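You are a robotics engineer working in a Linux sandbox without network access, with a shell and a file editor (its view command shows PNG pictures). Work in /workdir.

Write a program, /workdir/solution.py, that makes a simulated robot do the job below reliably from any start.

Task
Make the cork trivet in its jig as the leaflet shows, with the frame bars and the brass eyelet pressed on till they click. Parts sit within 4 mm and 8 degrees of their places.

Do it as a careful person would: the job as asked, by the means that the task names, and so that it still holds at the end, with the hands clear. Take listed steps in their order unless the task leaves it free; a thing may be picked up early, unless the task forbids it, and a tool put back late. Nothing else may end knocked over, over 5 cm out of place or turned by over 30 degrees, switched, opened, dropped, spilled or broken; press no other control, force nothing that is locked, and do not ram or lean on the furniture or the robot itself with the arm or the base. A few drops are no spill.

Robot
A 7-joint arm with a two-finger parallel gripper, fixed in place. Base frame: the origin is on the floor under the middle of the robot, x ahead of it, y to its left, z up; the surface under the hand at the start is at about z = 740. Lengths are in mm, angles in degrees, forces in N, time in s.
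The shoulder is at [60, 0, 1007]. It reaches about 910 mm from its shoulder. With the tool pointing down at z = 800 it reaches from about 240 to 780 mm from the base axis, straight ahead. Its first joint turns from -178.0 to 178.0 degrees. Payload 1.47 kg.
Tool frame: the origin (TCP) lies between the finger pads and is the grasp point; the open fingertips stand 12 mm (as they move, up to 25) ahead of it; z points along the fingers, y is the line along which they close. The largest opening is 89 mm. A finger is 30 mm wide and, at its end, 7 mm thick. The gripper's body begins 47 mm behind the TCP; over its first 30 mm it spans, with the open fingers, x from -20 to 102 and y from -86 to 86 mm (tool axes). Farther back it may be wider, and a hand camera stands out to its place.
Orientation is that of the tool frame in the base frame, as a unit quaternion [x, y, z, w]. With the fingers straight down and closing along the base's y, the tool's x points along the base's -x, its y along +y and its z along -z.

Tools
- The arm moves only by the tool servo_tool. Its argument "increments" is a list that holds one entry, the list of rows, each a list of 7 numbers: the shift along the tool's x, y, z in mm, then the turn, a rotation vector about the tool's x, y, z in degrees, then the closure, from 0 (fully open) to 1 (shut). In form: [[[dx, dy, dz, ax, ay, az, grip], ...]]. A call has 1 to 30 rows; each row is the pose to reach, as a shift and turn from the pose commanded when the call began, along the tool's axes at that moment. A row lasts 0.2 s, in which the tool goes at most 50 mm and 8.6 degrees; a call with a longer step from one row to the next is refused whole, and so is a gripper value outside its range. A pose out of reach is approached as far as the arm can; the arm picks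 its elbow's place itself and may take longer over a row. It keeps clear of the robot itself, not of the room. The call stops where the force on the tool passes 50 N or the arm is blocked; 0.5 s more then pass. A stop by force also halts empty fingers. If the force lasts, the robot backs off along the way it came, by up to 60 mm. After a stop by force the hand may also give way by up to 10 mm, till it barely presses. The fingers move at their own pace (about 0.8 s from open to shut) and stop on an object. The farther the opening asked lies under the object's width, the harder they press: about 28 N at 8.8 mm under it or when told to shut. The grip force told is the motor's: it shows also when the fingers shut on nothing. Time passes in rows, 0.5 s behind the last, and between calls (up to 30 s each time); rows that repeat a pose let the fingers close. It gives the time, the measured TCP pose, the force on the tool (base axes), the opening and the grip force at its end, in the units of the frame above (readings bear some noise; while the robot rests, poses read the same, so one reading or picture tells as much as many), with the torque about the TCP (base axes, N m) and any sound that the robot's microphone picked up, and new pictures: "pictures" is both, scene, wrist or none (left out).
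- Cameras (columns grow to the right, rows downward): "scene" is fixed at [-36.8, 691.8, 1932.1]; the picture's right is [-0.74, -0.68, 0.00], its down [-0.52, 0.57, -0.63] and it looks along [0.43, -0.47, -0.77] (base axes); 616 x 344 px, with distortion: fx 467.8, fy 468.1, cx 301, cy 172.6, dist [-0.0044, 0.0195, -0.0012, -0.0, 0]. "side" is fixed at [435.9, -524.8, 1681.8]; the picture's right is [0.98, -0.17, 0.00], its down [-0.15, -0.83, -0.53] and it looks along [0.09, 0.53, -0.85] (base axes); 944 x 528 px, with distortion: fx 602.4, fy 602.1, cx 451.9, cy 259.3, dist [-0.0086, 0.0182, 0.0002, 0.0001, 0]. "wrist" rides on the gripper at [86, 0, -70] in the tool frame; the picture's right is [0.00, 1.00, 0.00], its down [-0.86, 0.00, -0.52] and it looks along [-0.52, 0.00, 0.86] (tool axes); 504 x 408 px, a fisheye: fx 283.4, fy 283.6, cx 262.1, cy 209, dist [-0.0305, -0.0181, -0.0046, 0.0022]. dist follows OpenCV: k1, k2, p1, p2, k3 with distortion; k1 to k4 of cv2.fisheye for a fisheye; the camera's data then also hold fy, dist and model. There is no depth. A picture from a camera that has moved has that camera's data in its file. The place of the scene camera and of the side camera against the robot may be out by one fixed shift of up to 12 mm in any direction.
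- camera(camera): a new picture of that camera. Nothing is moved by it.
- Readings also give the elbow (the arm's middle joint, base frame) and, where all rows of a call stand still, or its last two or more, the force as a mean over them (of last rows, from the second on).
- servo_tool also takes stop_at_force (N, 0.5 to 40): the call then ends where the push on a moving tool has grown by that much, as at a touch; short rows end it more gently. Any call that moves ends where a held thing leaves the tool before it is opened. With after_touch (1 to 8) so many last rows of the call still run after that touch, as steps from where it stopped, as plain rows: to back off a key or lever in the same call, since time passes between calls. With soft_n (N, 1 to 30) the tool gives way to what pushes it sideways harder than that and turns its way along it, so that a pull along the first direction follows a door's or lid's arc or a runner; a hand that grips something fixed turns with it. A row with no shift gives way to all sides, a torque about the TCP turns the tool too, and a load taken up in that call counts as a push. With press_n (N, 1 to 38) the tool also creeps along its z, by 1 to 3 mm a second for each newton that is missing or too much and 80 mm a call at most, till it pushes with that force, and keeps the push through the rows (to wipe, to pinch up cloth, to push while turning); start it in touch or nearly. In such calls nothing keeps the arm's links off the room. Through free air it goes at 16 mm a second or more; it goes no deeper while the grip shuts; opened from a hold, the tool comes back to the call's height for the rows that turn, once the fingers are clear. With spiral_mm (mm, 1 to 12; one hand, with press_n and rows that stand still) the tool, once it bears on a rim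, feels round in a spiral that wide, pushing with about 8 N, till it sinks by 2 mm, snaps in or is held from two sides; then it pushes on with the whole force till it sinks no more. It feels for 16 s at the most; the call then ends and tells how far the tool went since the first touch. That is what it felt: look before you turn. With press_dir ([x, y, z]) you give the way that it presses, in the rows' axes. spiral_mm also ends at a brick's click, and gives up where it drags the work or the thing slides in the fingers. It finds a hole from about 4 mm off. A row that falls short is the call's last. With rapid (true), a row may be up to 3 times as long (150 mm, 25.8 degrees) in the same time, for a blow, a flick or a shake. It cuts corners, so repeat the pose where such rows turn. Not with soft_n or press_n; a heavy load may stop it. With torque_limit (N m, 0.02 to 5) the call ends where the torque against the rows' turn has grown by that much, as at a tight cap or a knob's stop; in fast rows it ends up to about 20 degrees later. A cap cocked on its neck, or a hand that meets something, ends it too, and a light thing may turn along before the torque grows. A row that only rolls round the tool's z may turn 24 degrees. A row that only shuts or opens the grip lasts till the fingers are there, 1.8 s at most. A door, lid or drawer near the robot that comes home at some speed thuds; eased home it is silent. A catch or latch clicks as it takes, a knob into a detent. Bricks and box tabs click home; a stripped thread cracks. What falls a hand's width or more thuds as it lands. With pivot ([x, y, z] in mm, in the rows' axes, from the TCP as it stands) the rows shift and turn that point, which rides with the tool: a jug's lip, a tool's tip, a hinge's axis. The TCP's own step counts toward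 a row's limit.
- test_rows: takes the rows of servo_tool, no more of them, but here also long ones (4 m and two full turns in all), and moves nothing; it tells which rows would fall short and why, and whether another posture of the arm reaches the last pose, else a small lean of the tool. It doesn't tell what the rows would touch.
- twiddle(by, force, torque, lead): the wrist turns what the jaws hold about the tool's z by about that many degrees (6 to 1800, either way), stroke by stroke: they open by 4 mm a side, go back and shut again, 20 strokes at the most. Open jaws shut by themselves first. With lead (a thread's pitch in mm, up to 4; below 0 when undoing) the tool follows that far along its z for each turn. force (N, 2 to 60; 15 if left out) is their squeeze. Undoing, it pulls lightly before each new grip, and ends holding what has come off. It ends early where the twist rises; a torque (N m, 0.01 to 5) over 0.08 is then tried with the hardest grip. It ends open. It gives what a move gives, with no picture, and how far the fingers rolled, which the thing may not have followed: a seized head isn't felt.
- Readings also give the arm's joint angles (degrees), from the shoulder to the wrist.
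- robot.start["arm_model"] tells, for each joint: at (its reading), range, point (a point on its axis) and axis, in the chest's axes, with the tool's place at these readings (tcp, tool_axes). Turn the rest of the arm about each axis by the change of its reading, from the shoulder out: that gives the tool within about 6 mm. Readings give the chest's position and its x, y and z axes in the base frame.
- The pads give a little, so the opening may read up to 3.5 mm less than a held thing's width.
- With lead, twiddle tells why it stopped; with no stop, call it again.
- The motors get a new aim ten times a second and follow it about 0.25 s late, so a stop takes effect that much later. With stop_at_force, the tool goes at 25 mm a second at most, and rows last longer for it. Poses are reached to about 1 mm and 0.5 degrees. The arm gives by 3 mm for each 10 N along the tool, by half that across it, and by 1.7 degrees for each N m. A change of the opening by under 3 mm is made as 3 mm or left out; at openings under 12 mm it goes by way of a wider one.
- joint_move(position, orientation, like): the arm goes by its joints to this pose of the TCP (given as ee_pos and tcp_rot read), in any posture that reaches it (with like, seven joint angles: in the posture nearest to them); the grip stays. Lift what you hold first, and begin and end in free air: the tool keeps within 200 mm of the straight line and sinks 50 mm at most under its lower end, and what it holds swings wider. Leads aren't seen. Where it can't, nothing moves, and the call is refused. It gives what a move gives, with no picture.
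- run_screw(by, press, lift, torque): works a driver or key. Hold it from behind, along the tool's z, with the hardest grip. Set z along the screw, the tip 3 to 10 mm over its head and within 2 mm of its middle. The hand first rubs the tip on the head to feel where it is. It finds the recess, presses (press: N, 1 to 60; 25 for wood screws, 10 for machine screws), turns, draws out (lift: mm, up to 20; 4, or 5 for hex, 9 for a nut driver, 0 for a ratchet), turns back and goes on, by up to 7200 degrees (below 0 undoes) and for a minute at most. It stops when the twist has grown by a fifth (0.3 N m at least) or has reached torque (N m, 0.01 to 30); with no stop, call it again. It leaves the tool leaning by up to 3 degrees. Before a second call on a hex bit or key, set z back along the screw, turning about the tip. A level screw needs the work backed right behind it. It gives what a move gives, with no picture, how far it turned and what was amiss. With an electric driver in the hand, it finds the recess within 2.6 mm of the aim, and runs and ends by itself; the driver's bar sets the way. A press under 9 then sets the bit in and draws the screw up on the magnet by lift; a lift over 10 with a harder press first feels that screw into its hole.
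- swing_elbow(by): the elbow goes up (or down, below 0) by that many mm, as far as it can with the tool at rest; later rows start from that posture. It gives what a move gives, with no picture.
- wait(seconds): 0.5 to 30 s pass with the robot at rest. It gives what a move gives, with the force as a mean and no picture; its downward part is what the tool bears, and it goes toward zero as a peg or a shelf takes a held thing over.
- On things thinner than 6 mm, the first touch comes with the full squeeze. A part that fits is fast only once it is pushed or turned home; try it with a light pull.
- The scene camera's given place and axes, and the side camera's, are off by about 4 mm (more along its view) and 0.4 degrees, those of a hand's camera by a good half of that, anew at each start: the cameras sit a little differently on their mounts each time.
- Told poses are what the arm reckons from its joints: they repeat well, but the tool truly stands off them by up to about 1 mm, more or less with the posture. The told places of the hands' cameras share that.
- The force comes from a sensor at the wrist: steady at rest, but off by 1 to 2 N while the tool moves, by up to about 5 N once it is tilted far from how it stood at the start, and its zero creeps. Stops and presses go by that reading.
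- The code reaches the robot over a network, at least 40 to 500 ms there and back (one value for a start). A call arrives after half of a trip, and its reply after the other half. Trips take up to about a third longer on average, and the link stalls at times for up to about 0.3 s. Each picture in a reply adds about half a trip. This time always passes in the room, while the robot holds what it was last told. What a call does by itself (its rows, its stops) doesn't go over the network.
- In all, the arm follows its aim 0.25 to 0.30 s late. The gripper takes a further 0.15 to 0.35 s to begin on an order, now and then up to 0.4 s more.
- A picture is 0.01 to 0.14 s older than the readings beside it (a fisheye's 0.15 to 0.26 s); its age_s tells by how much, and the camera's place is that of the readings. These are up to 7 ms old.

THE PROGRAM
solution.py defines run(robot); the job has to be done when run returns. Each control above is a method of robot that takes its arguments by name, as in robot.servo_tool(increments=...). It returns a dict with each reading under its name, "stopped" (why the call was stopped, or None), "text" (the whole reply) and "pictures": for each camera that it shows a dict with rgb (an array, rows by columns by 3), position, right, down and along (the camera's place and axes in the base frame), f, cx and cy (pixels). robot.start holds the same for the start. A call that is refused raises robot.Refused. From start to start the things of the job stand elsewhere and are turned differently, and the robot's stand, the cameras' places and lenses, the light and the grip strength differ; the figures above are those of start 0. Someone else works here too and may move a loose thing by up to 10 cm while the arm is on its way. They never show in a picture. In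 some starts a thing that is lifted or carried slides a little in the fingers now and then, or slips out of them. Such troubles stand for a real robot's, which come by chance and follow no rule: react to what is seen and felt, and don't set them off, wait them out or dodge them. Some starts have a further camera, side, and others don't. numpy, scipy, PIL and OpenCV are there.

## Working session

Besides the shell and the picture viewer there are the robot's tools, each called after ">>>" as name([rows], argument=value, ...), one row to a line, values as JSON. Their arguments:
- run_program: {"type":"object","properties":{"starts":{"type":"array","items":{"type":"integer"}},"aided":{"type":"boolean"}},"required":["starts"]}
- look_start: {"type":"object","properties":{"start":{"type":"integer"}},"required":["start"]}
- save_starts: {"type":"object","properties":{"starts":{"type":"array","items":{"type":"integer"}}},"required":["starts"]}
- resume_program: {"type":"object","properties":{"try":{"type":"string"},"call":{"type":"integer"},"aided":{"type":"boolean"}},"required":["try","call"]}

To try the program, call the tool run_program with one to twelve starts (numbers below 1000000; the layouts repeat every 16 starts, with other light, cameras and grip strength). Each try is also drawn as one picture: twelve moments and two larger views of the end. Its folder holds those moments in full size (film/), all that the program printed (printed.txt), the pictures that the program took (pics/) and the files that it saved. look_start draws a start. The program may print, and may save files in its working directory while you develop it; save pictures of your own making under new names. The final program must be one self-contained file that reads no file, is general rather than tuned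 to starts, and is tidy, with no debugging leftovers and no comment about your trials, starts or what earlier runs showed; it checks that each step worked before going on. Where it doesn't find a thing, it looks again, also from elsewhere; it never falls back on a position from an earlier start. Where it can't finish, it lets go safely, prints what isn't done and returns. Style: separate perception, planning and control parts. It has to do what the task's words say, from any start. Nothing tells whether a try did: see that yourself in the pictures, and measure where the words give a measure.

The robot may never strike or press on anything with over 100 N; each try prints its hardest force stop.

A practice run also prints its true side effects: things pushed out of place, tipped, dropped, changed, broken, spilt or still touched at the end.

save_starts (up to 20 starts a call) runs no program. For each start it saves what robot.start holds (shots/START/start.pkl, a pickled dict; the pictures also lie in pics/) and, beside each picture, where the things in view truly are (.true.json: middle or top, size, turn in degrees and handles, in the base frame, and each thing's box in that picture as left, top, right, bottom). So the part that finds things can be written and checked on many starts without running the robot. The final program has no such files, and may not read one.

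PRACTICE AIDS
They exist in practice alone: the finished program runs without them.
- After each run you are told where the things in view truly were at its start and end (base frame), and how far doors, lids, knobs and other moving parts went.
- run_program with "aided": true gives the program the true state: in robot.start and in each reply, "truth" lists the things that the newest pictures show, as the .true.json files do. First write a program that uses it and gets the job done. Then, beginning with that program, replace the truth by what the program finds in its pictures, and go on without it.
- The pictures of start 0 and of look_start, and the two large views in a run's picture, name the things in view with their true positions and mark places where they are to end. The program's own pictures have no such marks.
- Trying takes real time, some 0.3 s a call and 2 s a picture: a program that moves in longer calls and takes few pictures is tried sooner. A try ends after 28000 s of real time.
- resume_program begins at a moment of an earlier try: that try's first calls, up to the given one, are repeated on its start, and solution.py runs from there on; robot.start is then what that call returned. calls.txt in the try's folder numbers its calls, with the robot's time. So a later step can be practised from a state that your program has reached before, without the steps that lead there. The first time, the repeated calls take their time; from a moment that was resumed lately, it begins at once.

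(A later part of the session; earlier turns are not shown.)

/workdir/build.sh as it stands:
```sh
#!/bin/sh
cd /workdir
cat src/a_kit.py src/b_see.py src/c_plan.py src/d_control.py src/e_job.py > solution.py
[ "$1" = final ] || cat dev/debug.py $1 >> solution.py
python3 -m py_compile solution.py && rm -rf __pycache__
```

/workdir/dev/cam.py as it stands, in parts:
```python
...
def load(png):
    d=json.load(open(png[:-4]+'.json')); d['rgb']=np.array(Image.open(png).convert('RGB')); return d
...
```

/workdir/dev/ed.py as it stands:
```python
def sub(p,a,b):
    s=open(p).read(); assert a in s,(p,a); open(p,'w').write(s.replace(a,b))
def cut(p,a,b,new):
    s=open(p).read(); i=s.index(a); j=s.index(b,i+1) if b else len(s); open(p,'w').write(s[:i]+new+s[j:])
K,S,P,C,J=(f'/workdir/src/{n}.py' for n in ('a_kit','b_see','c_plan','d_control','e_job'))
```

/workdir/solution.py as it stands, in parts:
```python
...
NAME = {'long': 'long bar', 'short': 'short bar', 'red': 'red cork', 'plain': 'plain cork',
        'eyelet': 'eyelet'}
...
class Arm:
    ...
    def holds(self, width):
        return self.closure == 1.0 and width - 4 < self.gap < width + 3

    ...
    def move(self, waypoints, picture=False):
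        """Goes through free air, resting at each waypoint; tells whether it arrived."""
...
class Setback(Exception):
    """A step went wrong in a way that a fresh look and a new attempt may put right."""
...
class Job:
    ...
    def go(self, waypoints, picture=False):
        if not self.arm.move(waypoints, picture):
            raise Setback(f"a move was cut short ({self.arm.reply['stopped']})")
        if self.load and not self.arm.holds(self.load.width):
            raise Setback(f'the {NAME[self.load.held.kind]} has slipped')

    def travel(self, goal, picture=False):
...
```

View /workdir/runs/020_start73/film.png

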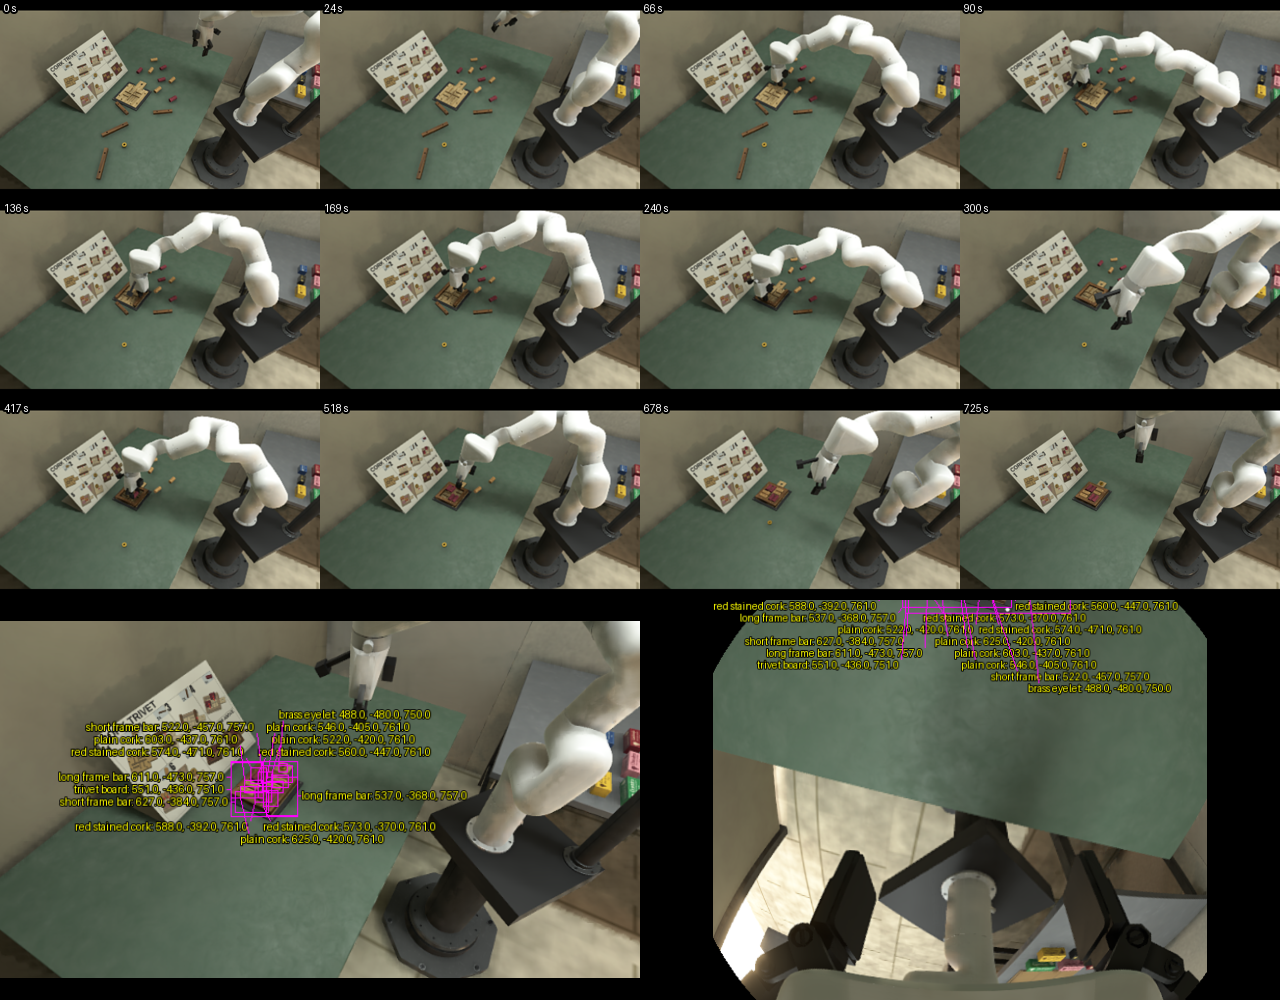

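>>> run_program(starts=[55,65,68,74,75,76,77,78,79])

```text
start 55: the program ran to its end; ended at 512 s after 215 calls; force stops 0; side effects: none; picture: runs/021_start55/film.png
truly, at the start (base frame, mm): red stained cork middle [459.0, -238.0, 752.0], turned -83.0 degrees; red stained cork middle [543.0, -357.0, 752.0], turned -91.0 degrees; red stained cork middle [621.0, -345.0, 752.0], turned -74.0 degrees; red stained cork middle [702.0, -274.0, 752.0], turned -100.0 degrees; plain cork middle [488.0, -327.0, 752.0], turned -94.0 degrees; plain cork middle [579.0, -254.0, 752.0], turned -72.0 degrees; plain cork middle [647.0, -232.0, 752.0], turned -84.0 degrees; plain cork middle [687.0, -357.0, 752.0], turned -93.0 degrees; long frame bar middle [449.0, 96.0, 748.0], turned 84.0 degrees; short frame bar middle [749.0, 191.0, 748.0], turned 81.0 degrees; long frame bar middle [792.0, 380.0, 748.0], turned -166.0 degrees; short frame bar middle [612.0, 95.0, 748.0], turned -87.0 degrees; brass eyelet middle [695.0, 142.0, 748.0], turned -64.0 degrees
truly, at the end (base frame, mm): red stained cork middle [639.0, -55.0, 761.0], turned -96.0 degrees; red stained cork middle [615.0, 5.0, 761.0], turned -95.0 degrees; red stained cork middle [588.0, 7.0, 761.0], turned -96.0 degrees; red stained cork middle [667.0, -57.0, 761.0], turned 84.0 degrees; plain cork middle [594.0, -65.0, 761.0], turned 174.0 degrees; plain cork middle [656.0, -14.0, 761.0], turned -6.0 degrees; plain cork middle [659.0, 13.0, 761.0], turned -6.0 degrees; plain cork middle [598.0, -37.0, 761.0], turned 174.0 degrees; long frame bar middle [690.0, -32.0, 757.0], turned 84.0 degrees; short frame bar middle [620.0, -89.0, 757.0], turned 84.0 degrees; long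 frame bar middle [563.0, -19.0, 757.0], turned -96.0 degrees; short frame bar middle [633.0, 38.0, 757.0], turned -96.0 degrees; brass eyelet middle [616.0, -130.0, 750.0], turned -79.0 degrees; trivet board middle [624.0, -54.0, 751.0], turned -96.0 degrees
The trivet is made.

start 65: the program ran to its end; ended at 536 s after 232 calls; force stops 0; side effects: none; picture: runs/021_start65/film.png
truly, at the start (base frame, mm): red stained cork middle [493.0, -215.0, 752.0], turned -130.0 degrees; red stained cork middle [596.0, -436.0, 752.0], turned -109.0 degrees; red stained cork middle [661.0, -464.0, 752.0], turned -95.0 degrees; red stained cork middle [749.0, -300.0, 752.0], turned -111.0 degrees; plain cork middle [395.0, -343.0, 752.0], turned -108.0 degrees; plain cork middle [596.0, -357.0, 752.0], turned -59.0 degrees; plain cork middle [593.0, -280.0, 752.0], turned -106.0 degrees; plain cork middle [714.0, -481.0, 752.0], turned -111.0 degrees; long frame bar middle [423.0, -32.0, 748.0], turned -138.0 degrees; short frame bar middle [727.0, 240.0, 748.0], turned -42.0 degrees; long frame bar middle [680.0, 56.0, 748.0], turned -23.0 degrees; short frame bar middle [629.0, 279.0, 748.0], turned 142.0 degrees; brass eyelet middle [607.0, 192.0, 748.0], turned 164.0 degrees; trivet board middle [655.0, -141.0, 751.0], turned -98.0 degrees
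truly, at the end (base frame, mm): red stained cork middle [698.0, -146.0, 761.0], turned -98.0 degrees; red stained cork middle [670.0, -141.0, 761.0], turned -98.0 degrees; red stained cork middle [649.0, -83.0, 761.0], turned -98.0 degrees; red stained cork middle [621.0, -78.0, 761.0], turned -98.0 degrees; plain cork middle [627.0, -150.0, 761.0], turned 172.0 degrees; plain cork middle [690.0, -102.0, 761.0], turned 172.0 degrees; plain cork middle [692.0, -74.0, 761.0], turned -8.0 degrees; plain cork middle [628.0, -123.0, 761.0], turned 172.0 degrees; long frame bar middle [596.0, -103.0, 757.0], turned 82.0 degrees; short frame bar middle [668.0, -49.0, 757.0], turned -98.0 degrees; long frame bar middle [723.0, -121.0, 757.0], turned -98.0 degrees; short frame bar middle [651.0, -175.0, 757.0], turned 82.0 degrees; brass eyelet middle [645.0, -216.0, 750.0], turned 133.0 degrees; trivet board middle [655.0, -140.0, 751.0], turned -98.0 degrees
The trivet is made.

start 68: the program ran to its end; ended at 595 s after 238 calls; force stops 0; side effects: none; picture: runs/021_start68/film.png
truly, at the start (base frame, mm): red stained cork middle [421.0, -236.0, 752.0], turned -88.0 degrees; red stained cork middle [456.0, -397.0, 752.0], turned -85.0 degrees; red stained cork middle [579.0, -415.0, 752.0], turned -131.0 degrees; red stained cork middle [750.0, -315.0, 752.0], turned -82.0 degrees; plain cork middle [475.0, -295.0, 752.0], turned -109.0 degrees; plain cork middle [565.0, -341.0, 752.0], turned -93.0 degrees; plain cork middle [650.0, -321.0, 752.0], turned -102.0 degrees; plain cork middle [781.0, -454.0, 752.0], turned -142.0 degrees; long frame bar middle [772.0, 155.0, 748.0], turned -100.0 degrees; short frame bar middle [665.0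, -22.0, 748.0], turned -108.0 degrees; long frame bar middle [513.0, -155.0, 748.0], turned -107.0 degrees; short frame bar middle [517.0, 125.0, 748.0], turned 0.0 degrees; brass eyelet middle [545.0, -46.0, 748.0], turned 176.0 degrees; trivet board middle [666.0, -165.0, 751.0], turned -102.0 degrees
truly, at the end (base frame, mm): red stained cork middle [708.0, -175.0, 761.0], turned -102.0 degrees; red stained cork middle [637.0, -100.0, 761.0], turned -102.0 degrees; red stained cork middle [680.0, -168.0, 761.0], turned -102.0 degrees; red stained cork middle [664.0, -107.0, 761.0], turned -102.0 degrees; plain cork middle [634.0, -172.0, 761.0], turned 168.0 degrees; plain cork middle [702.0, -128.0, 761.0], turned -12.0 degrees; plain cork middle [709.0, -101.0, 761.0], turned -12.0 degrees; plain cork middle [643.0, -146.0, 761.0], turned 168.0 degrees; long frame bar middle [609.0, -124.0, 757.0], turned 78.0 degrees; short frame bar middle [685.0, -74.0, 757.0], turned -102.0 degrees; long frame bar middle [735.0, -150.0, 757.0], turned -102.0 degrees; short frame bar middle [659.0, -199.0, 757.0], turned -102.0 degrees; brass eyelet middle [650.0, -239.0, 750.0], turned 152.0 degrees; trivet board middle [666.0, -165.0, 751.0], turned -102.0 degrees
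setback 141 a move was cut short (stopped in row 12: the held thing left the tool; the 
Trying again: a move was cut short (stopped in row 12: the held thing left the tool; the commanded pose is now the measured one).
The trivet is made.

start 74: the program ran to its end; ended at 721 s after 254 calls; force stops 0; side effects: none; picture: runs/021_start74/film.png
truly, at the start (base frame, mm): red stained cork middle [503.0, -189.0, 752.0], turned -119.0 degrees; red stained cork middle [564.0, -321.0, 752.0], turned -116.0 degrees; red stained cork middle [619.0, -332.0, 752.0], turned -97.0 degrees; red stained cork middle [739.0, -173.0, 752.0], turned -70.0 degrees; plain cork middle [504.0, -267.0, 752.0], turned -71.0 degrees; plain cork middle [577.0, -193.0, 752.0], turned -122.0 degrees; plain cork middle [678.0, -254.0, 752.0], turned -79.0 degrees; plain cork middle [670.0, -354.0, 752.0], turned -100.0 degrees; long frame bar middle [530.0, 190.0, 748.0], turned 88.0 degrees; short frame bar middle [728.0, 255.0, 748.0], turned -98.0 degrees; long frame bar middle [783.0, -31.0, 748.0], turned -113.0 degrees; short frame bar middle [560.0, 299.0, 748.0], turned 71.0 degrees; brass eyelet middle [746.0, 85.0, 748.0], turned -28.0 degrees
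truly, at the end (base frame, mm): red stained cork middle [656.0, -39.0, 761.0], turned -98.0 degrees; red stained cork middle [608.0, 27.0, 761.0], turned -98.0 degrees; red stained cork middle [635.0, 23.0, 761.0], turned -98.0 degrees; red stained cork middle [684.0, -43.0, 761.0], turned 82.0 degrees; plain cork middle [611.0, -45.0, 761.0], turned -8.0 degrees; plain cork middle [679.0, 31.0, 761.0], turned -8.0 degrees; plain cork middle [676.0, 3.0, 761.0], turned -7.0 degrees; plain cork middle [616.0, -18.0, 761.0], turned -8.0 degrees; long frame bar middle [582.0, 1.0, 757.0], turned 82.0 degrees; short frame bar middle [654.0, 56.0, 757.0], turned -98.0 degrees; long frame bar middle [709.0, -16.0, 757.0], turned -98.0 degrees; short frame bar middle [636.0, -71.0, 757.0], turned 82.0 degrees; brass eyelet middle [631.0, -111.0, 750.0], turned -41.0 degrees; trivet board middle [641.0, -36.0, 751.0], turned -98.0 degrees
setback 45 a move was cut short (stopped in row 4: the held thing left the tool; the c
Trying again: a move was cut short (stopped in row 4: the held thing left the tool; the commanded pose is now the measured one).
setback 59 a move was cut short (stopped in row 5: the held thing left the tool; the c
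Trying again: a move was cut short (stopped in row 5: the held thing left the tool; the commanded pose is now the measured one).
setback 224 a move was cut short (stopped in row 4: the held thing left the tool; the c
Trying again: a move was cut short (stopped in row 4: the held thing left the tool; the commanded pose is now the measured one).
The trivet is made.

start 75: the program ran to its end; ended at 563 s after 245 calls; force stops 0; side effects: none; picture: runs/021_start75/film.png
truly, at the start (base frame, mm): red stained cork middle [505.0, -210.0, 752.0], turned -126.0 degrees; red stained cork middle [562.0, -346.0, 752.0], turned -95.0 degrees; red stained cork middle [648.0, -333.0, 752.0], turned -109.0 degrees; red stained cork middle [751.0, -207.0, 752.0], turned -103.0 degrees; plain cork middle [414.0, -250.0, 752.0], turned -126.0 degrees; plain cork middle [581.0, -218.0, 752.0], turned -66.0 degrees; plain cork middle [679.0, -249.0, 752.0], turned -100.0 degrees; plain cork middle [721.0, -315.0, 752.0], turned -141.0 degrees; long frame bar middle [850.0, 315.0, 748.0], turned -163.0 degrees; short frame bar middle [630.0, 329.0, 748.0], turned -5.0 degrees; long frame bar middle [777.0, 146.0, 748.0], turned 90.0 degrees; short frame bar middle [557.0, -10.0, 748.0], turned 146.0 degrees; brass eyelet middle [682.0, 189.0, 748.0], turned 81.0 degrees; trivet board middle [683.0, -48.0, 751.0], turned -104.0 degrees
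truly, at the end (base frame, mm): red stained cork middle [723.0, -59.0, 761.0], turned -105.0 degrees; red stained cork middle [655.0, 17.0, 761.0], turned -104.0 degrees; red stained cork middle [697.0, -54.0, 761.0], turned -105.0 degrees; red stained cork middle [683.0, 9.0, 761.0], turned 75.0 degrees; plain cork middle [651.0, -55.0, 761.0], turned -14.0 degrees; plain cork middle [726.0, 13.0, 761.0], turned -15.0 degrees; plain cork middle [719.0, -14.0, 761.0], turned -14.0 degrees; plain cork middle [660.0, -29.0, 761.0], turned -14.0 degrees; long frame bar middle [627.0, -5.0, 757.0], turned -105.0 degrees; short frame bar middle [673.0, -83.0, 757.0], turned -104.0 degrees; long frame bar middle [751.0, -37.0, 757.0], turned 75.0 degrees; short frame bar middle [705.0, 41.0, 757.0], turned 76.0 degrees; brass eyelet middle [663.0, -123.0, 750.0], turned 57.0 degrees; trivet board middle [682.0, -49.0, 751.0], turned -105.0 degrees
The trivet is made.

start 76: the program ran to its end; ended at 601 s after 235 calls; force stops 0; side effects: none; picture: runs/021_start76/film.png
truly, at the start (base frame, mm): red stained cork middle [408.0, 119.0, 752.0], turned -87.0 degrees; red stained cork middle [603.0, -58.0, 752.0], turned -91.0 degrees; red stained cork middle [796.0, -56.0, 752.0], turned -90.0 degrees; red stained cork middle [731.0, 36.0, 752.0], turned -93.0 degrees; plain cork middle [440.0, -47.0, 752.0], turned -102.0 degrees; plain cork middle [516.0, 107.0, 752.0], turned -88.0 degrees; plain cork middle [593.0, 15.0, 752.0], turned -92.0 degrees; plain cork middle [747.0, -94.0, 752.0], turned -95.0 degrees; long frame bar middle [695.0, 403.0, 748.0], turned -170.0 degrees; short frame bar middle [570.0, 413.0, 748.0], turned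 -11.0 degrees; long frame bar middle [611.0, 557.0, 748.0], turned 119.0 degrees; short frame bar middle [397.0, 529.0, 748.0], turned -55.0 degrees; brass eyelet middle [516.0, 167.0, 748.0], turned 108.0 degrees
truly, at the end (base frame, mm): red stained cork middle [641.0, 214.0, 761.0], turned -86.0 degrees; red stained cork middle [581.0, 268.0, 761.0], turned -86.0 degrees; red stained cork middle [608.0, 267.0, 761.0], turned -86.0 degrees; red stained cork middle [669.0, 216.0, 761.0], turned -85.0 degrees; plain cork middle [598.0, 197.0, 761.0], turned 4.0 degrees; plain cork middle [650.0, 286.0, 761.0], turned 5.0 degrees; plain cork middle [651.0, 258.0, 761.0], turned 4.0 degrees; plain cork middle [597.0, 224.0, 761.0], turned 4.0 degrees; long frame bar middle [688.0, 246.0, 757.0], turned -86.0 degrees; short frame bar middle [620.0, 305.0, 757.0], turned -86.0 degrees; long frame bar middle [561.0, 237.0, 757.0], turned 94.0 degrees; short frame bar middle [629.0, 178.0, 757.0], turned -86.0 degrees; brass eyelet middle [632.0, 137.0, 750.0], turned 98.0 degrees; trivet board middle [627.0, 213.0, 751.0], turned -86.0 degrees
The trivet is made.

start 77: the program ran to its end; ended at 633 s after 239 calls; force stops 0; side effects: none; picture: runs/021_start77/film.png
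truly, at the start (base frame, mm): red stained cork middle [515.0, -238.0, 752.0], turned -124.0 degrees; red stained cork middle [586.0, -357.0, 752.0], turned -95.0 degrees; red stained cork middle [667.0, -375.0, 752.0], turned -94.0 degrees; red stained cork middle [775.0, -310.0, 752.0], turned -105.0 degrees; plain cork middle [427.0, -322.0, 752.0], turned -84.0 degrees; plain cork middle [621.0, -268.0, 752.0], turned -96.0 degrees; plain cork middle [695.0, -264.0, 752.0], turned -106.0 degrees; plain cork middle [830.0, -390.0, 752.0], turned -107.0 degrees; long frame bar middle [520.0, -78.0, 748.0], turned -76.0 degrees; short frame bar middle [535.0, 71.0, 748.0], turned 17.0 degrees; long frame bar middle [634.0, 327.0, 748.0], turned 119.0 degrees; short frame bar middle [841.0, 307.0, 748.0], turned 73.0 degrees; brass eyelet middle [646.0, 89.0, 748.0], turned 65.0 degrees
truly, at the end (base frame, mm): red stained cork middle [700.0, -106.0, 761.0], turned 86.0 degrees; red stained cork middle [672.0, -104.0, 761.0], turned -94.0 degrees; red stained cork middle [620.0, -41.0, 761.0], turned -94.0 degrees; red stained cork middle [648.0, -44.0, 761.0], turned 86.0 degrees; plain cork middle [627.0, -114.0, 761.0], turned 176.0 degrees; plain cork middle [690.0, -61.0, 761.0], turned 176.0 degrees; plain cork middle [692.0, -33.0, 761.0], turned -5.0 degrees; plain cork middle [629.0, -86.0, 761.0], turned 176.0 degrees; long frame bar middle [724.0, -78.0, 757.0], turned -94.0 degrees; short frame bar middle [665.0, -9.0, 757.0], turned 86.0 degrees; long frame bar middle [596.0, -68.0, 757.0], turned -94.0 degrees; short frame bar middle [655.0, -137.0, 757.0], turned 86.0 degrees; brass eyelet middle [652.0, -178.0, 750.0], turned 45.0 degrees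; trivet board middle [658.0, -102.0, 751.0], turned -94.0 degrees
The trivet is made.

start 78: the program ran to its end; ended at 523 s after 231 calls; force stops 0; side effects: none; picture: runs/021_start78/film.png
truly, at the start (base frame, mm): red stained cork middle [418.0, -202.0, 752.0], turned -60.0 degrees; red stained cork middle [426.0, -325.0, 752.0], turned -121.0 degrees; red stained cork middle [747.0, -323.0, 752.0], turned -96.0 degrees; red stained cork middle [680.0, -317.0, 752.0], turned -101.0 degrees; plain cork middle [558.0, -411.0, 752.0], turned -86.0 degrees; plain cork middle [527.0, -290.0, 752.0], turned -95.0 degrees; plain cork middle [592.0, -325.0, 752.0], turned -78.0 degrees; plain cork middle [644.0, -449.0, 752.0], turned -125.0 degrees; long frame bar middle [520.0, 77.0, 748.0], turned -166.0 degrees; short frame bar middle [716.0, 187.0, 748.0], turned -112.0 degrees; long frame bar middle [683.0, 67.0, 748.0], turned -60.0 degrees; short frame bar middle [800.0, 86.0, 748.0], turned -3.0 degrees; brass eyelet middle [505.0, -107.0, 748.0], turned -17.0 degrees; trivet board middle [620.0, -121.0, 751.0], turned -101.0 degrees
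truly, at the end (base frame, mm): red stained cork middle [634.0, -126.0, 761.0], turned -100.0 degrees; red stained cork middle [588.0, -60.0, 761.0], turned -100.0 degrees; red stained cork middle [616.0, -62.0, 761.0], turned 79.0 degrees; red stained cork middle [661.0, -130.0, 761.0], turned -102.0 degrees; plain cork middle [591.0, -131.0, 761.0], turned 169.0 degrees; plain cork middle [661.0, -58.0, 761.0], turned -11.0 degrees; plain cork middle [656.0, -84.0, 761.0], turned -10.0 degrees; plain cork middle [594.0, -103.0, 761.0], turned 170.0 degrees; long frame bar middle [562.0, -82.0, 757.0], turned -100.0 degrees; short frame bar middle [637.0, -31.0, 757.0], turned -101.0 degrees; long frame bar middle [688.0, -105.0, 757.0], turned 80.0 degrees; short frame bar middle [613.0, -157.0, 757.0], turned -101.0 degrees; brass eyelet middle [606.0, -197.0, 750.0], turned -10.0 degrees; trivet board middle [620.0, -122.0, 751.0], turned -100.0 degrees
The trivet is made.

start 79: the program ran to its end; ended at 581 s after 234 calls; force stops 0; side effects: none; picture: runs/021_start79/film.png
truly, at the start (base frame, mm): red stained cork middle [503.0, -93.0, 752.0], turned -120.0 degrees; red stained cork middle [589.0, -68.0, 752.0], turned -106.0 degrees; red stained cork middle [653.0, -206.0, 752.0], turned -119.0 degrees; red stained cork middle [789.0, -14.0, 752.0], turned -110.0 degrees; plain cork middle [572.0, -246.0, 752.0], turned -117.0 degrees; plain cork middle [662.0, -136.0, 752.0], turned -89.0 degrees; plain cork middle [741.0, -103.0, 752.0], turned -93.0 degrees; plain cork middle [806.0, -118.0, 752.0], turned -93.0 degrees; long frame bar middle [756.0, 276.0, 748.0], turned 44.0 degrees; short frame bar middle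 [576.0, 229.0, 748.0], turned -69.0 degrees; long frame bar middle [608.0, 458.0, 748.0], turned -30.0 degrees; short frame bar middle [511.0, 403.0, 748.0], turned -174.0 degrees; brass eyelet middle [527.0, 82.0, 748.0], turned -42.0 degrees; trivet board middle [666.0, 86.0, 751.0], turned -86.0 degrees
truly, at the end (base frame, mm): red stained cork middle [682.0, 87.0, 761.0], turned -86.0 degrees; red stained cork middle [709.0, 88.0, 761.0], turned -86.0 degrees; red stained cork middle [621.0, 140.0, 761.0], turned -86.0 degrees; red stained cork middle [648.0, 144.0, 761.0], turned -86.0 degrees; plain cork middle [639.0, 70.0, 761.0], turned 4.0 degrees; plain cork middle [692.0, 131.0, 761.0], turned 4.0 degrees; plain cork middle [689.0, 158.0, 761.0], turned 4.0 degrees; plain cork middle [639.0, 98.0, 761.0], turned 4.0 degrees; long frame bar middle [601.0, 110.0, 757.0], turned 94.0 degrees; short frame bar middle [660.0, 178.0, 757.0], turned -86.0 degrees; long frame bar middle [729.0, 119.0, 757.0], turned 94.0 degrees; short frame bar middle [670.0, 51.0, 757.0], turned 94.0 degrees; brass eyelet middle [673.0, 10.0, 750.0], turned -54.0 degrees; trivet board middle [667.0, 86.0, 751.0], turned -86.0 degrees
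The trivet is made.
```

```bash
cd /workdir && grep -c "take_posture<inspect" runs/021_*/log.txt | tr '\n' ' '; cat dev/expD.py; cat runs/02[01]_*/log.txt | grep "feel_down<touch_height<feels_seated" | grep -o "stopped in row [0-9]*\|J \[.*\]   $" | sed 's/J .*/none/' | sort | uniq -c; echo rubs; grep -c rub_to runs/02[01]_*/log.txt | cut -d: -f2 | tr '\n' ' '; echo; cat runs/02[01]_*/log.txt | grep " snap" | grep -o "F \[[^]]*\]" | awk -F'[][,]' '{print int($4)}' | sort -n | uniq -c | tr '\n' ';'
```

```text
runs/021_start55/log.txt:0 runs/021_start65/log.txt:0 runs/021_start68/log.txt:0 runs/021_start74/log.txt:0 runs/021_start75/log.txt:0 runs/021_start76/log.txt:0 runs/021_start77/log.txt:0 runs/021_start78/log.txt:0 runs/021_start79/log.txt:0 
# ---- experiment: let parts fall over the work
_line0=Job.line_up; _DONE=set()
def _line(self,seat):
    rng=np.random.default_rng(int(abs(self.arm.robot.start['ee_pos'][0]*100))+SEATS.index(seat)+_SEED)
    if seat not in _DONE and SEATS.index(seat) in _TIP:
        _DONE.add(seat); self.load=replace(self.load,held=replace(self.load.held,lie=ON_SIDE)); self.set_down(); raise Setback('tipped '+seat.kind)
    if seat not in _DONE and rng.random()<_P[seat.kind]:
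        _DONE.add(seat)
        spot=self.scene.board.outward([rng.uniform(-90,110),rng.uniform(-70,70),0]); az=self.kinematics.azimuth(spot)
        if self.kinematics.radius(spot)>690: spot=self.kinematics.polar(az,690,spot[2])
        self.travel(self.raised(Pose(spot,az+rng.uniform(-80,80))))
        self.arm.open_to(self.arm.gap+10); self.arm.shut()
        _say('      DROP',seat.kind,spot.round().tolist()); raise Setback('dropped '+seat.kind)
    return _line0(self,seat)
Job.line_up=_line
_SEED=0; _TIP=(); _P={'long':.4,'short':.5,'red':.25,'plain':.4,'eyelet':1}
     70 stopped in row 11
     85 stopped in row 12
     66 stopped in row 13
rubs
0 4 5 4 0 4 0 1 2 0 0 4 0 0 3 2 3 
      1 6;      1 7;      1 9;      3 10;      1 11;      2 12;      6 13;      5 14;      8 15;      4 16;     10 17;      7 18;      5 19;      7 20;      5 21;      5 22;      6 23;      2 24;      2 25;      2 26;      1 27;      1 28;
```

```bash
cd /workdir && python3 - <<'E'
import glob,re
for d in sorted(glob.glob('runs/02[01]_*')):
    rows=open(d+'/log.txt').read().split('\n'); kind=None; n=0
    for l in rows:
        if 'measure_held' in l: kind=l.split()[2]
        if 'travel<look_from<line_up' in l: ang=re.findall(r'\[.*?\]',l)[1]; call=l.split()[0]
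        if 'measure_board<line_up' in l: bd=re.search(r' d (\[.*?\])',l).group(1)
        if 'rub_to' in l: n+=1
        if 'open_to<insert' in l:
            if n: print(d[-2:],call,kind,n,ang,bd)
            n=0
E
grep -B12 -A8 -m1 rub_to runs/020_start67/log.txt | cut -c1-170
```

```text
66 72 short 4 [1.3, 0.2, 0.2] [0.55, 0.15, 0.0]
67 28 long 1 [93.9, -0.0, -0.2] [-1.01, 1.26, 0.0]
67 47 long 2 [94.5, 0.0, 0.2] [0.28, -0.06, 0.0]
67 92 short 2 [3.9, 0.0, 0.2] [-0.09, -0.97, 0.0]
69 69 short 4 [1.4, -0.1, 0.0] [-0.12, 0.45, 0.0]
71 51 long 4 [84.2, -0.2, -0.0] [0.05, 0.8, 0.0]
73 84 short 1 [-55.2, -0.1, -0.1] [0.2, -0.39, 0.0]
55 51 long 2 [83.8, -0.0, 0.0] [0.16, 0.71, 0.0]
74 73 long 1 [82.6, 0.2, 0.1] [-0.04, -0.31, 0.0]
74 104 short 3 [-7.2, -0.0, 0.1] [0.1, -0.27, 0.0]
77 28 long 1 [-94.1, 0.1, 0.2] [0.2, 0.59, 0.0]
77 49 long 1 [-94.3, -0.2, -0.1] [-0.51, -0.52, 0.0]
77 92 short 1 [-4.1, 0.1, 0.1] [-0.19, -0.56, 0.0]
78 62 short 2 [-11.0, 0.2, 0.0] [-0.3, 0.04, 0.0]
79 87 short 3 [4.4, 0.1, 0.1] [-0.13, -0.09, 0.0]
 25 t  70.8 travel<pick<take                   [656.2, 277.6, 804.4] [50.9, 0.0, 0.1] F [-0.1, 0.1, -0.1] g 36.8 J [12, -11, 58, -20]   
 26 t  74.0 feel_down<pick<take                [656.7, 277.6, 772.6] [50.8, 0.0, 0.1] F [-0.2, 0.2, 0.2] g 36.8 J [12, -11, 55, -20]   
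 27 t  75.5 shut<grip<pick                     [656.6, 277.7, 772.5] [50.9, 0.0, 0.1] F [-0.3, 0.1, 0.6] g 18.1 J [12, -11, 55, -20]   
 28 t  78.7 travel<look_from<line_up           [714.7, 118.0, 817.9] [93.9, -0.0, -0.2] F [-0.1, 0.0, -0.2] g 18.1 J [19, -16, 62, -76] PIC  
      FIT measure_held<line_up long d [-0.09, 0.19, 0.33] [-0.0, -0.34, -0.14] sup 0.87 at [714.6, 117.8, 793.2] 93.8 
      FIT measure_held<line_up long d [-0.63, 0.21, 1.57] [0.0, -0.12, -0.0] sup 0.55 at [714.4, 120.2, 794.5] 93.9 
      FIT measure_held<line_up long d [2.91, 0.19, 0.32] [0.0, -0.34, -0.13] sup 0.86 at [714.6, 117.8, 793.2] 93.8 
      FIT measure_held<line_up long d [0.36, 0.59, 5.09] [0.0, -1.28, 0.11] sup 0.59 at [713.7, 124.2, 798.0] 94.0 
      FIT measure_held<line_up long d [2.43, 0.0, -2.16] [0.0, 0.02, -0.23] sup 0.53 at [715.0, 114.3, 790.7] 93.7 
      FIT measure_board<line_up  d [-1.01, 1.26, 0.0] [0.0, 0.0, 0.1] sup 0.94 at [652.2, 114.2, 739.5] -85.8 
 29 t  80.0 insert<fill<next_step              [716.0, 119.4, 798.8] [94.5, -0.4, 0.1] F [-0.2, 0.2, -0.2] g 18.1 J [18, -17, 60, -76]   
 30 t  82.0 feel_down<insert<fill              [716.1, 119.2, 793.7] [94.5, -0.4, 0.3] F [-1.2, 0.1, -0.1] g 18.1 J [18, -17, 60, -76]   stopped in row 7: the force on th
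 31 t  83.0 rub_to<insert<fill                 [715.6, 119.5, 791.2] [94.3, -0.6, 0.1] F [0.5, -1.9, -0.2] g 18.1 J [18, -17, 60, -75]   
 32 t  84.2 feel_down<insert<fill              [716.0, 119.6, 788.3] [94.3, -0.5, 0.0] F [0.0, -3.2, 1.3] g 18.1 J [18, -17, 59, -75]   
 33 t  85.5 open_to<insert<fill                [715.4, 120.8, 787.2] [94.3, -0.5, 0.0] F [-0.1, 0.1, 0.0] g 27.9 J [18, -17, 59, -75]   
 34 t  87.1 touch_height<feels_seated<make_fast [715.7, 118.8, 809.5] [94.5, -0.0, -0.2] F [0.0, 0.1, 0.2] g 27.9 J [18, -16, 61, -76]   
 35 t  88.5 shut<touch_height<feels_seated     [715.7, 118.8, 809.5] [94.5, -0.0, -0.2] F [-0.1, 0.1, 0.1] g 0.0 J [18, -16, 61, -76]   
 36 t  91.5 feel_down<touch_height<feels_seated [716.1, 119.3, 790.0] [94.3, -0.0, -0.2] F [-0.2, -0.1, 1.0] g 0.0 J [18, -16, 59, -76]   stopped in row 12: the force on 
 37 t  92.5 press<make_fast<fill               [716.5, 119.4, 789.9] [94.5, 0.2, -0.2] F [-3.5, -0.8, 7.5] g 0.0 J [18, -17, 59, -76]   
 38 t  93.5 press<make_fast<fill               [716.4, 119.4, 789.8] [94.5, 0.1, -0.4] F [-2.7, -0.4, 9.5] g 0.0 J [18, -17, 59, -76]   
 39 t  94.4 press<make_fast<fill               [716.4, 119.4, 789.7] [94.5, 0.1, -0.4] F [-5.3, -1.0, 13.9] g 0.0 J [18, -17, 59, -76]   
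```

```bash
cd /workdir && (cat dev/expD.py; echo "_SEED=77; _P={'long':.4,'short':.4,'red':.3,'plain':.3,'eyelet':1}"; echo "Arm.contorted=property(lambda s: abs(s.reply['joint angles'][2])>6)"; echo "def _sb(self,*a): _sb0(self,*a); _say('   !!! SETBACK',*a)"; echo "Setback.__init__=_sb") > dev/expF.py && ./build.sh dev/expF.py
```

```text
(no output)
```

>>> run_program(starts=[55,46,52])

```text
start 55: the program ran to its end; ended at 1199 s after 468 calls; force stops 0; side effects: none; picture: runs/022_start55/film.png
truly, at the start (base frame, mm): red stained cork middle [459.0, -238.0, 752.0], turned -83.0 degrees; red stained cork middle [543.0, -357.0, 752.0], turned -91.0 degrees; red stained cork middle [621.0, -345.0, 752.0], turned -74.0 degrees; red stained cork middle [702.0, -274.0, 752.0], turned -100.0 degrees; plain cork middle [488.0, -327.0, 752.0], turned -94.0 degrees; plain cork middle [579.0, -254.0, 752.0], turned -72.0 degrees; plain cork middle [647.0, -232.0, 752.0], turned -84.0 degrees; plain cork middle [687.0, -357.0, 752.0], turned -93.0 degrees; long frame bar middle [449.0, 96.0, 748.0], turned 84.0 degrees; short frame bar middle [749.0, 191.0, 748.0], turned 81.0 degrees; long frame bar middle [792.0, 380.0, 748.0], turned -166.0 degrees; short frame bar middle [612.0, 95.0, 748.0], turned -87.0 degrees; brass eyelet middle [695.0, 142.0, 748.0], turned -64.0 degrees
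truly, at the end (base frame, mm): red stained cork middle [637.0, -57.0, 761.0], turned -96.0 degrees; red stained cork middle [614.0, 6.0, 761.0], turned -96.0 degrees; red stained cork middle [586.0, 5.0, 761.0], turned -96.0 degrees; red stained cork middle [665.0, -60.0, 761.0], turned 84.0 degrees; plain cork middle [592.0, -65.0, 761.0], turned 174.0 degrees; plain cork middle [656.0, -13.0, 761.0], turned -6.0 degrees; plain cork middle [657.0, 14.0, 761.0], turned -6.0 degrees; plain cork middle [597.0, -38.0, 761.0], turned -6.0 degrees; long frame bar middle [690.0, -32.0, 757.0], turned 84.0 degrees; short frame bar middle [619.0, -89.0, 757.0], turned 84.0 degrees; long frame bar middle [562.0, -19.0, 757.0], turned -96.0 degrees; short frame bar middle [632.0, 38.0, 757.0], turned -96.0 degrees; brass eyelet middle [615.0, -130.0, 750.0], turned -114.0 degrees; trivet board middle [623.0, -54.0, 751.0], turned -96.0 degrees
Trying again: dropped long.
Trying again: dropped short.
Trying again: dropped red.
Trying again: dropped plain.
Trying again: dropped plain.
Trying again: the plain cork is not where it was seen.
Trying again: dropped plain.
Trying again: the plain cork is not between the fingers.
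Trying again: dropped eyelet.
The trivet is made.

start 46: the program ran to its end; ended at 951 s after 377 calls; force stops 0; side effects: none; picture: runs/022_start46/film.png
truly, at the start (base frame, mm): red stained cork middle [418.0, -202.0, 752.0], turned -60.0 degrees; red stained cork middle [426.0, -325.0, 752.0], turned -121.0 degrees; red stained cork middle [747.0, -323.0, 752.0], turned -96.0 degrees; red stained cork middle [680.0, -317.0, 752.0], turned -101.0 degrees; plain cork middle [558.0, -411.0, 752.0], turned -86.0 degrees; plain cork middle [527.0, -290.0, 752.0], turned -95.0 degrees; plain cork middle [592.0, -325.0, 752.0], turned -78.0 degrees; plain cork middle [644.0, -449.0, 752.0], turned -125.0 degrees; long frame bar middle [520.0, 77.0, 748.0], turned -166.0 degrees; short frame bar middle [716.0, 187.0, 748.0], turned -112.0 degrees; long frame bar middle [683.0, 67.0, 748.0], turned -60.0 degrees; short frame bar middle [800.0, 86.0, 748.0], turned -3.0 degrees; brass eyelet middle [505.0, -107.0, 748.0], turned -17.0 degrees
truly, at the end (base frame, mm): red stained cork middle [590.0, -56.0, 761.0], turned -101.0 degrees; red stained cork middle [634.0, -124.0, 761.0], turned -101.0 degrees; red stained cork middle [616.0, -64.0, 761.0], turned 80.0 degrees; red stained cork middle [662.0, -132.0, 761.0], turned -101.0 degrees; plain cork middle [590.0, -130.0, 761.0], turned 169.0 degrees; plain cork middle [659.0, -57.0, 761.0], turned -11.0 degrees; plain cork middle [657.0, -86.0, 761.0], turned -11.0 degrees; plain cork middle [595.0, -104.0, 761.0], turned -11.0 degrees; long frame bar middle [562.0, -82.0, 757.0], turned -101.0 degrees; short frame bar middle [637.0, -31.0, 757.0], turned 80.0 degrees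; long frame bar middle [688.0, -106.0, 757.0], turned 79.0 degrees; short frame bar middle [613.0, -157.0, 757.0], turned -101.0 degrees; brass eyelet middle [605.0, -197.0, 750.0], turned -134.0 degrees; trivet board middle [620.0, -122.0, 751.0], turned -101.0 degrees
Trying again: dropped short.
Trying again: dropped red.
Trying again: a move was cut short (stopped in row 7: the held thing left the tool; the commanded pose is now the measured one).
Trying again: dropped plain.
Trying again: dropped eyelet.
The trivet is made.

start 52: the program ran to its end; ended at 968 s after 377 calls; force stops 0; side effects: none; picture: runs/022_start52/film.png
truly, at the start (base frame, mm): red stained cork middle [421.0, -236.0, 752.0], turned -88.0 degrees; red stained cork middle [456.0, -397.0, 752.0], turned -85.0 degrees; red stained cork middle [579.0, -415.0, 752.0], turned -131.0 degrees; red stained cork middle [750.0, -315.0, 752.0], turned -82.0 degrees; plain cork middle [475.0, -295.0, 752.0], turned -109.0 degrees; plain cork middle [565.0, -341.0, 752.0], turned -93.0 degrees; plain cork middle [650.0, -321.0, 752.0], turned -102.0 degrees; plain cork middle [781.0, -454.0, 752.0], turned -142.0 degrees; long frame bar middle [772.0, 155.0, 748.0], turned -100.0 degrees; short frame bar middle [665.0, -22.0, 748.0], turned -108.0 degrees; long frame bar middle [513.0, -155.0, 748.0], turned -107.0 degrees; short frame bar middle [517.0, 125.0, 748.0], turned 0.0 degrees; brass eyelet middle [545.0, -46.0, 748.0], turned 176.0 degrees
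truly, at the end (base frame, mm): red stained cork middle [707.0, -172.0, 761.0], turned -102.0 degrees; red stained cork middle [636.0, -100.0, 761.0], turned -102.0 degrees; red stained cork middle [679.0, -167.0, 761.0], turned -102.0 degrees; red stained cork middle [663.0, -108.0, 761.0], turned -102.0 degrees; plain cork middle [700.0, -129.0, 761.0], turned -12.0 degrees; plain cork middle [708.0, -102.0, 761.0], turned -12.0 degrees; plain cork middle [634.0, -172.0, 761.0], turned 168.0 degrees; plain cork middle [641.0, -146.0, 761.0], turned 167.0 degrees; long frame bar middle [609.0, -124.0, 757.0], turned 78.0 degrees; short frame bar middle [685.0, -75.0, 757.0], turned -102.0 degrees; long frame bar middle [734.0, -151.0, 757.0], turned -102.0 degrees; short frame bar middle [658.0, -200.0, 757.0], turned -102.0 degrees; brass eyelet middle [649.0, -240.0, 750.0], turned 132.0 degrees; trivet board middle [665.0, -165.0, 751.0], turned -102.0 degrees
Trying again: dropped red.
Trying again: the plain cork is not between the fingers.
Trying again: dropped plain.
Trying again: dropped eyelet.
The trivet is made.
```

```bash
cd /workdir && grep -c "take_posture<inspect" runs/022_*/log.txt | tr '\n' ' '; echo; grep -h -B1 "take_posture<inspect" runs/022_start55/log.txt | cut -c1-140 | head -9; for s in 52 55; do echo == $s; grep -B6 -A1 "SETBACK the plain cork is not between" runs/022_start$s/log.txt | cut -c1-165; done
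```

```text
runs/022_start46/log.txt:6 runs/022_start52/log.txt:5 runs/022_start55/log.txt:6 
 72 t 199.6 travel<look_from<inspect           [562.4, -21.6, 889.6] [-2.5, 15.1, -0.1] F [0.0, 0.2, -0.2] g 88.9 J [7, -1, 30, 1] PIC  
 73 t 200.6 take_posture<inspect<review        [562.4, -21.6, 889.5] [-2.5, 15.1, -0.1] F [0.0, 0.1, -0.2] g 88.9 J [7, -1, 30, 1]   
--
 96 t 252.6 travel<look_from<inspect           [562.6, -21.7, 889.0] [-2.7, 14.8, -0.0] F [-0.1, 0.3, -0.1] g 88.9 J [21, -3, 30, 2] PIC  
 97 t 254.0 take_posture<inspect<review        [562.6, -21.8, 889.0] [-2.5, 14.8, -0.0] F [0.2, 0.2, 0.1] g 88.9 J [5, -1, 30, 1]   
--
179 t 448.8 travel<look_from<inspect           [561.1, -21.6, 889.0] [-2.4, 14.9, 0.1] F [-0.3, 0.7, 0.3] g 88.9 J [8, -1, 30, 0] PIC  
180 t 449.9 take_posture<inspect<review        [561.2, -21.5, 889.0] [-2.4, 14.9, 0.1] F [-0.2, 0.6, 0.4] g 88.9 J [8, -1, 30, 0]   
--
== 52
189 t 468.7 travel<look_from<look_closely      [650.1, -320.3, 818.3] [-10.2, 0.2, -0.1] F [-0.1, 0.3, 0.4] g 66.6 J [-5, 4, 62, -20] PIC  
      FIT measure_part<part_as_it_lies plain d [-1.2, 0.72, 0.0] [0.0, 0.0, -2.28] sup 1.0 at [649.4, -321.7, 752.0] 77.7 
190 t 471.0 travel<pick<take                   [649.2, -321.7, 809.7] [-12.3, 0.0, -0.1] F [-0.2, 0.3, 0.3] g 66.6 J [-5, 5, 61, -19]   
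191 t 474.3 feel_down<pick<take                [649.4, -321.7, 778.0] [-12.3, 0.0, -0.1] F [-0.2, 0.5, 0.3] g 66.6 J [-5, 5, 58, -19]   
192 t 476.4 shut<grip<pick                     [649.3, -321.7, 778.2] [-12.3, 0.0, -0.1] F [-0.3, 0.5, 0.4] g 0.0 J [-5, 5, 58, -19]   
193 t 478.4 open_to<grip<pick                  [649.3, -321.7, 778.2] [-12.3, 0.0, -0.1] F [-0.2, 0.5, 0.3] g 66.6 J [-5, 5, 58, -19]   
   !!! SETBACK the plain cork is not between the fingers
194 t 479.9 free_the_hand<recover<assemble     [649.3, -321.6, 825.1] [-12.3, 0.1, -0.1] F [-0.2, 0.3, 0.3] g 67.3 J [-5, 4, 63, -18]   
== 55
371 t 957.0 travel<look_from<inspect           [561.3, -21.4, 889.0] [-2.2, 14.9, 0.2] F [-0.5, 0.3, 0.1] g 88.5 J [-2, 1, 30, -1] PIC  
      STRAY plain h 48.0 score 0.99 1.0 ([602.0, -27.0, 779.0], 112, 'on board', [5.0, -24.0, 40.0])
372 t 959.5 travel<rescue<recover              [602.4, -27.0, 838.3] [22.1, -0.1, 0.1] F [-0.7, 0.1, -0.1] g 77.7 J [0, 0, 48, -25]   
373 t 962.8 feel_down<rescue<recover           [601.8, -26.7, 796.5] [22.1, -0.1, 0.1] F [-0.5, 0.3, 0.2] g 77.7 J [0, 0, 42, -25]   
374 t 965.2 shut<grip<rescue                   [603.1, -32.2, 798.2] [21.7, 0.0, -0.5] F [0.4, -0.5, 0.7] g 23.4 J [0, 0, 42, -25]   stopped in row 1: the held thing
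375 t 967.7 open_to<grip<rescue                [602.9, -32.1, 798.1] [21.7, 0.0, -0.5] F [-0.2, -0.1, 0.4] g 77.7 J [0, 0, 42, -25]   
   !!! SETBACK the plain cork is not between the fingers
376 t 968.9 free_the_hand<recover<assemble     [602.8, -31.8, 821.8] [21.7, 0.0, -0.5] F [-0.9, 0.1, 0.1] g 78.0 J [0, 0, 45, -25]   
```

```bash
cd /workdir && python3 - <<'E'
exec(open('/workdir/dev/ed.py').read())
sub(J,'''        if not self.arm.move(waypoints, picture):
            raise Setback(f"a move was cut short ({self.arm.reply['stopped']})")
        if self.load and not self.arm.holds(self.load.width):
            raise Setback(f'the {NAME[self.load.held.kind]} has slipped')
''','''        arrived = self.arm.move(waypoints, picture)
        if self.load and not self.arm.holds(self.load.width):
            raise Setback(f'the {NAME[self.load.held.kind]} has slipped')
        if not arrived:
            raise Setback(f"a move was cut short ({self.arm.reply['stopped']})")
''')
E
./build.sh final && python3 dev/unused.py && grep -c "" solution.py && grep -n "open(\|pickle\|_say\|print(" solution.py; cp solution.py bak/final1.py; cp -r src bak/src5
```

```text
never read: ['_', '__init__', 'run']
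long eyelet_as_it_lies 37
undefined set()
1770
397:def best_footprint(mask, points, kind, ruled_out=()):
425:            score, fill, frame = best_footprint(mask, points, kind, ruled_out if area > 1.4 * footprint else ())
485:        score, _, frame = best_footprint(self.strength * near, self.points, kind)
1740:                print(f'Trying again: {mishap}.')
1752:            print(f'The hand could not be withdrawn: {mishap}.')
1757:                print(f"{fault}: {', '.join(NAME[seat.kind] for seat in seats)}.")
1759:            print('The trivet is made.')
1767:        print(f'Stopped: {reason}.')
```

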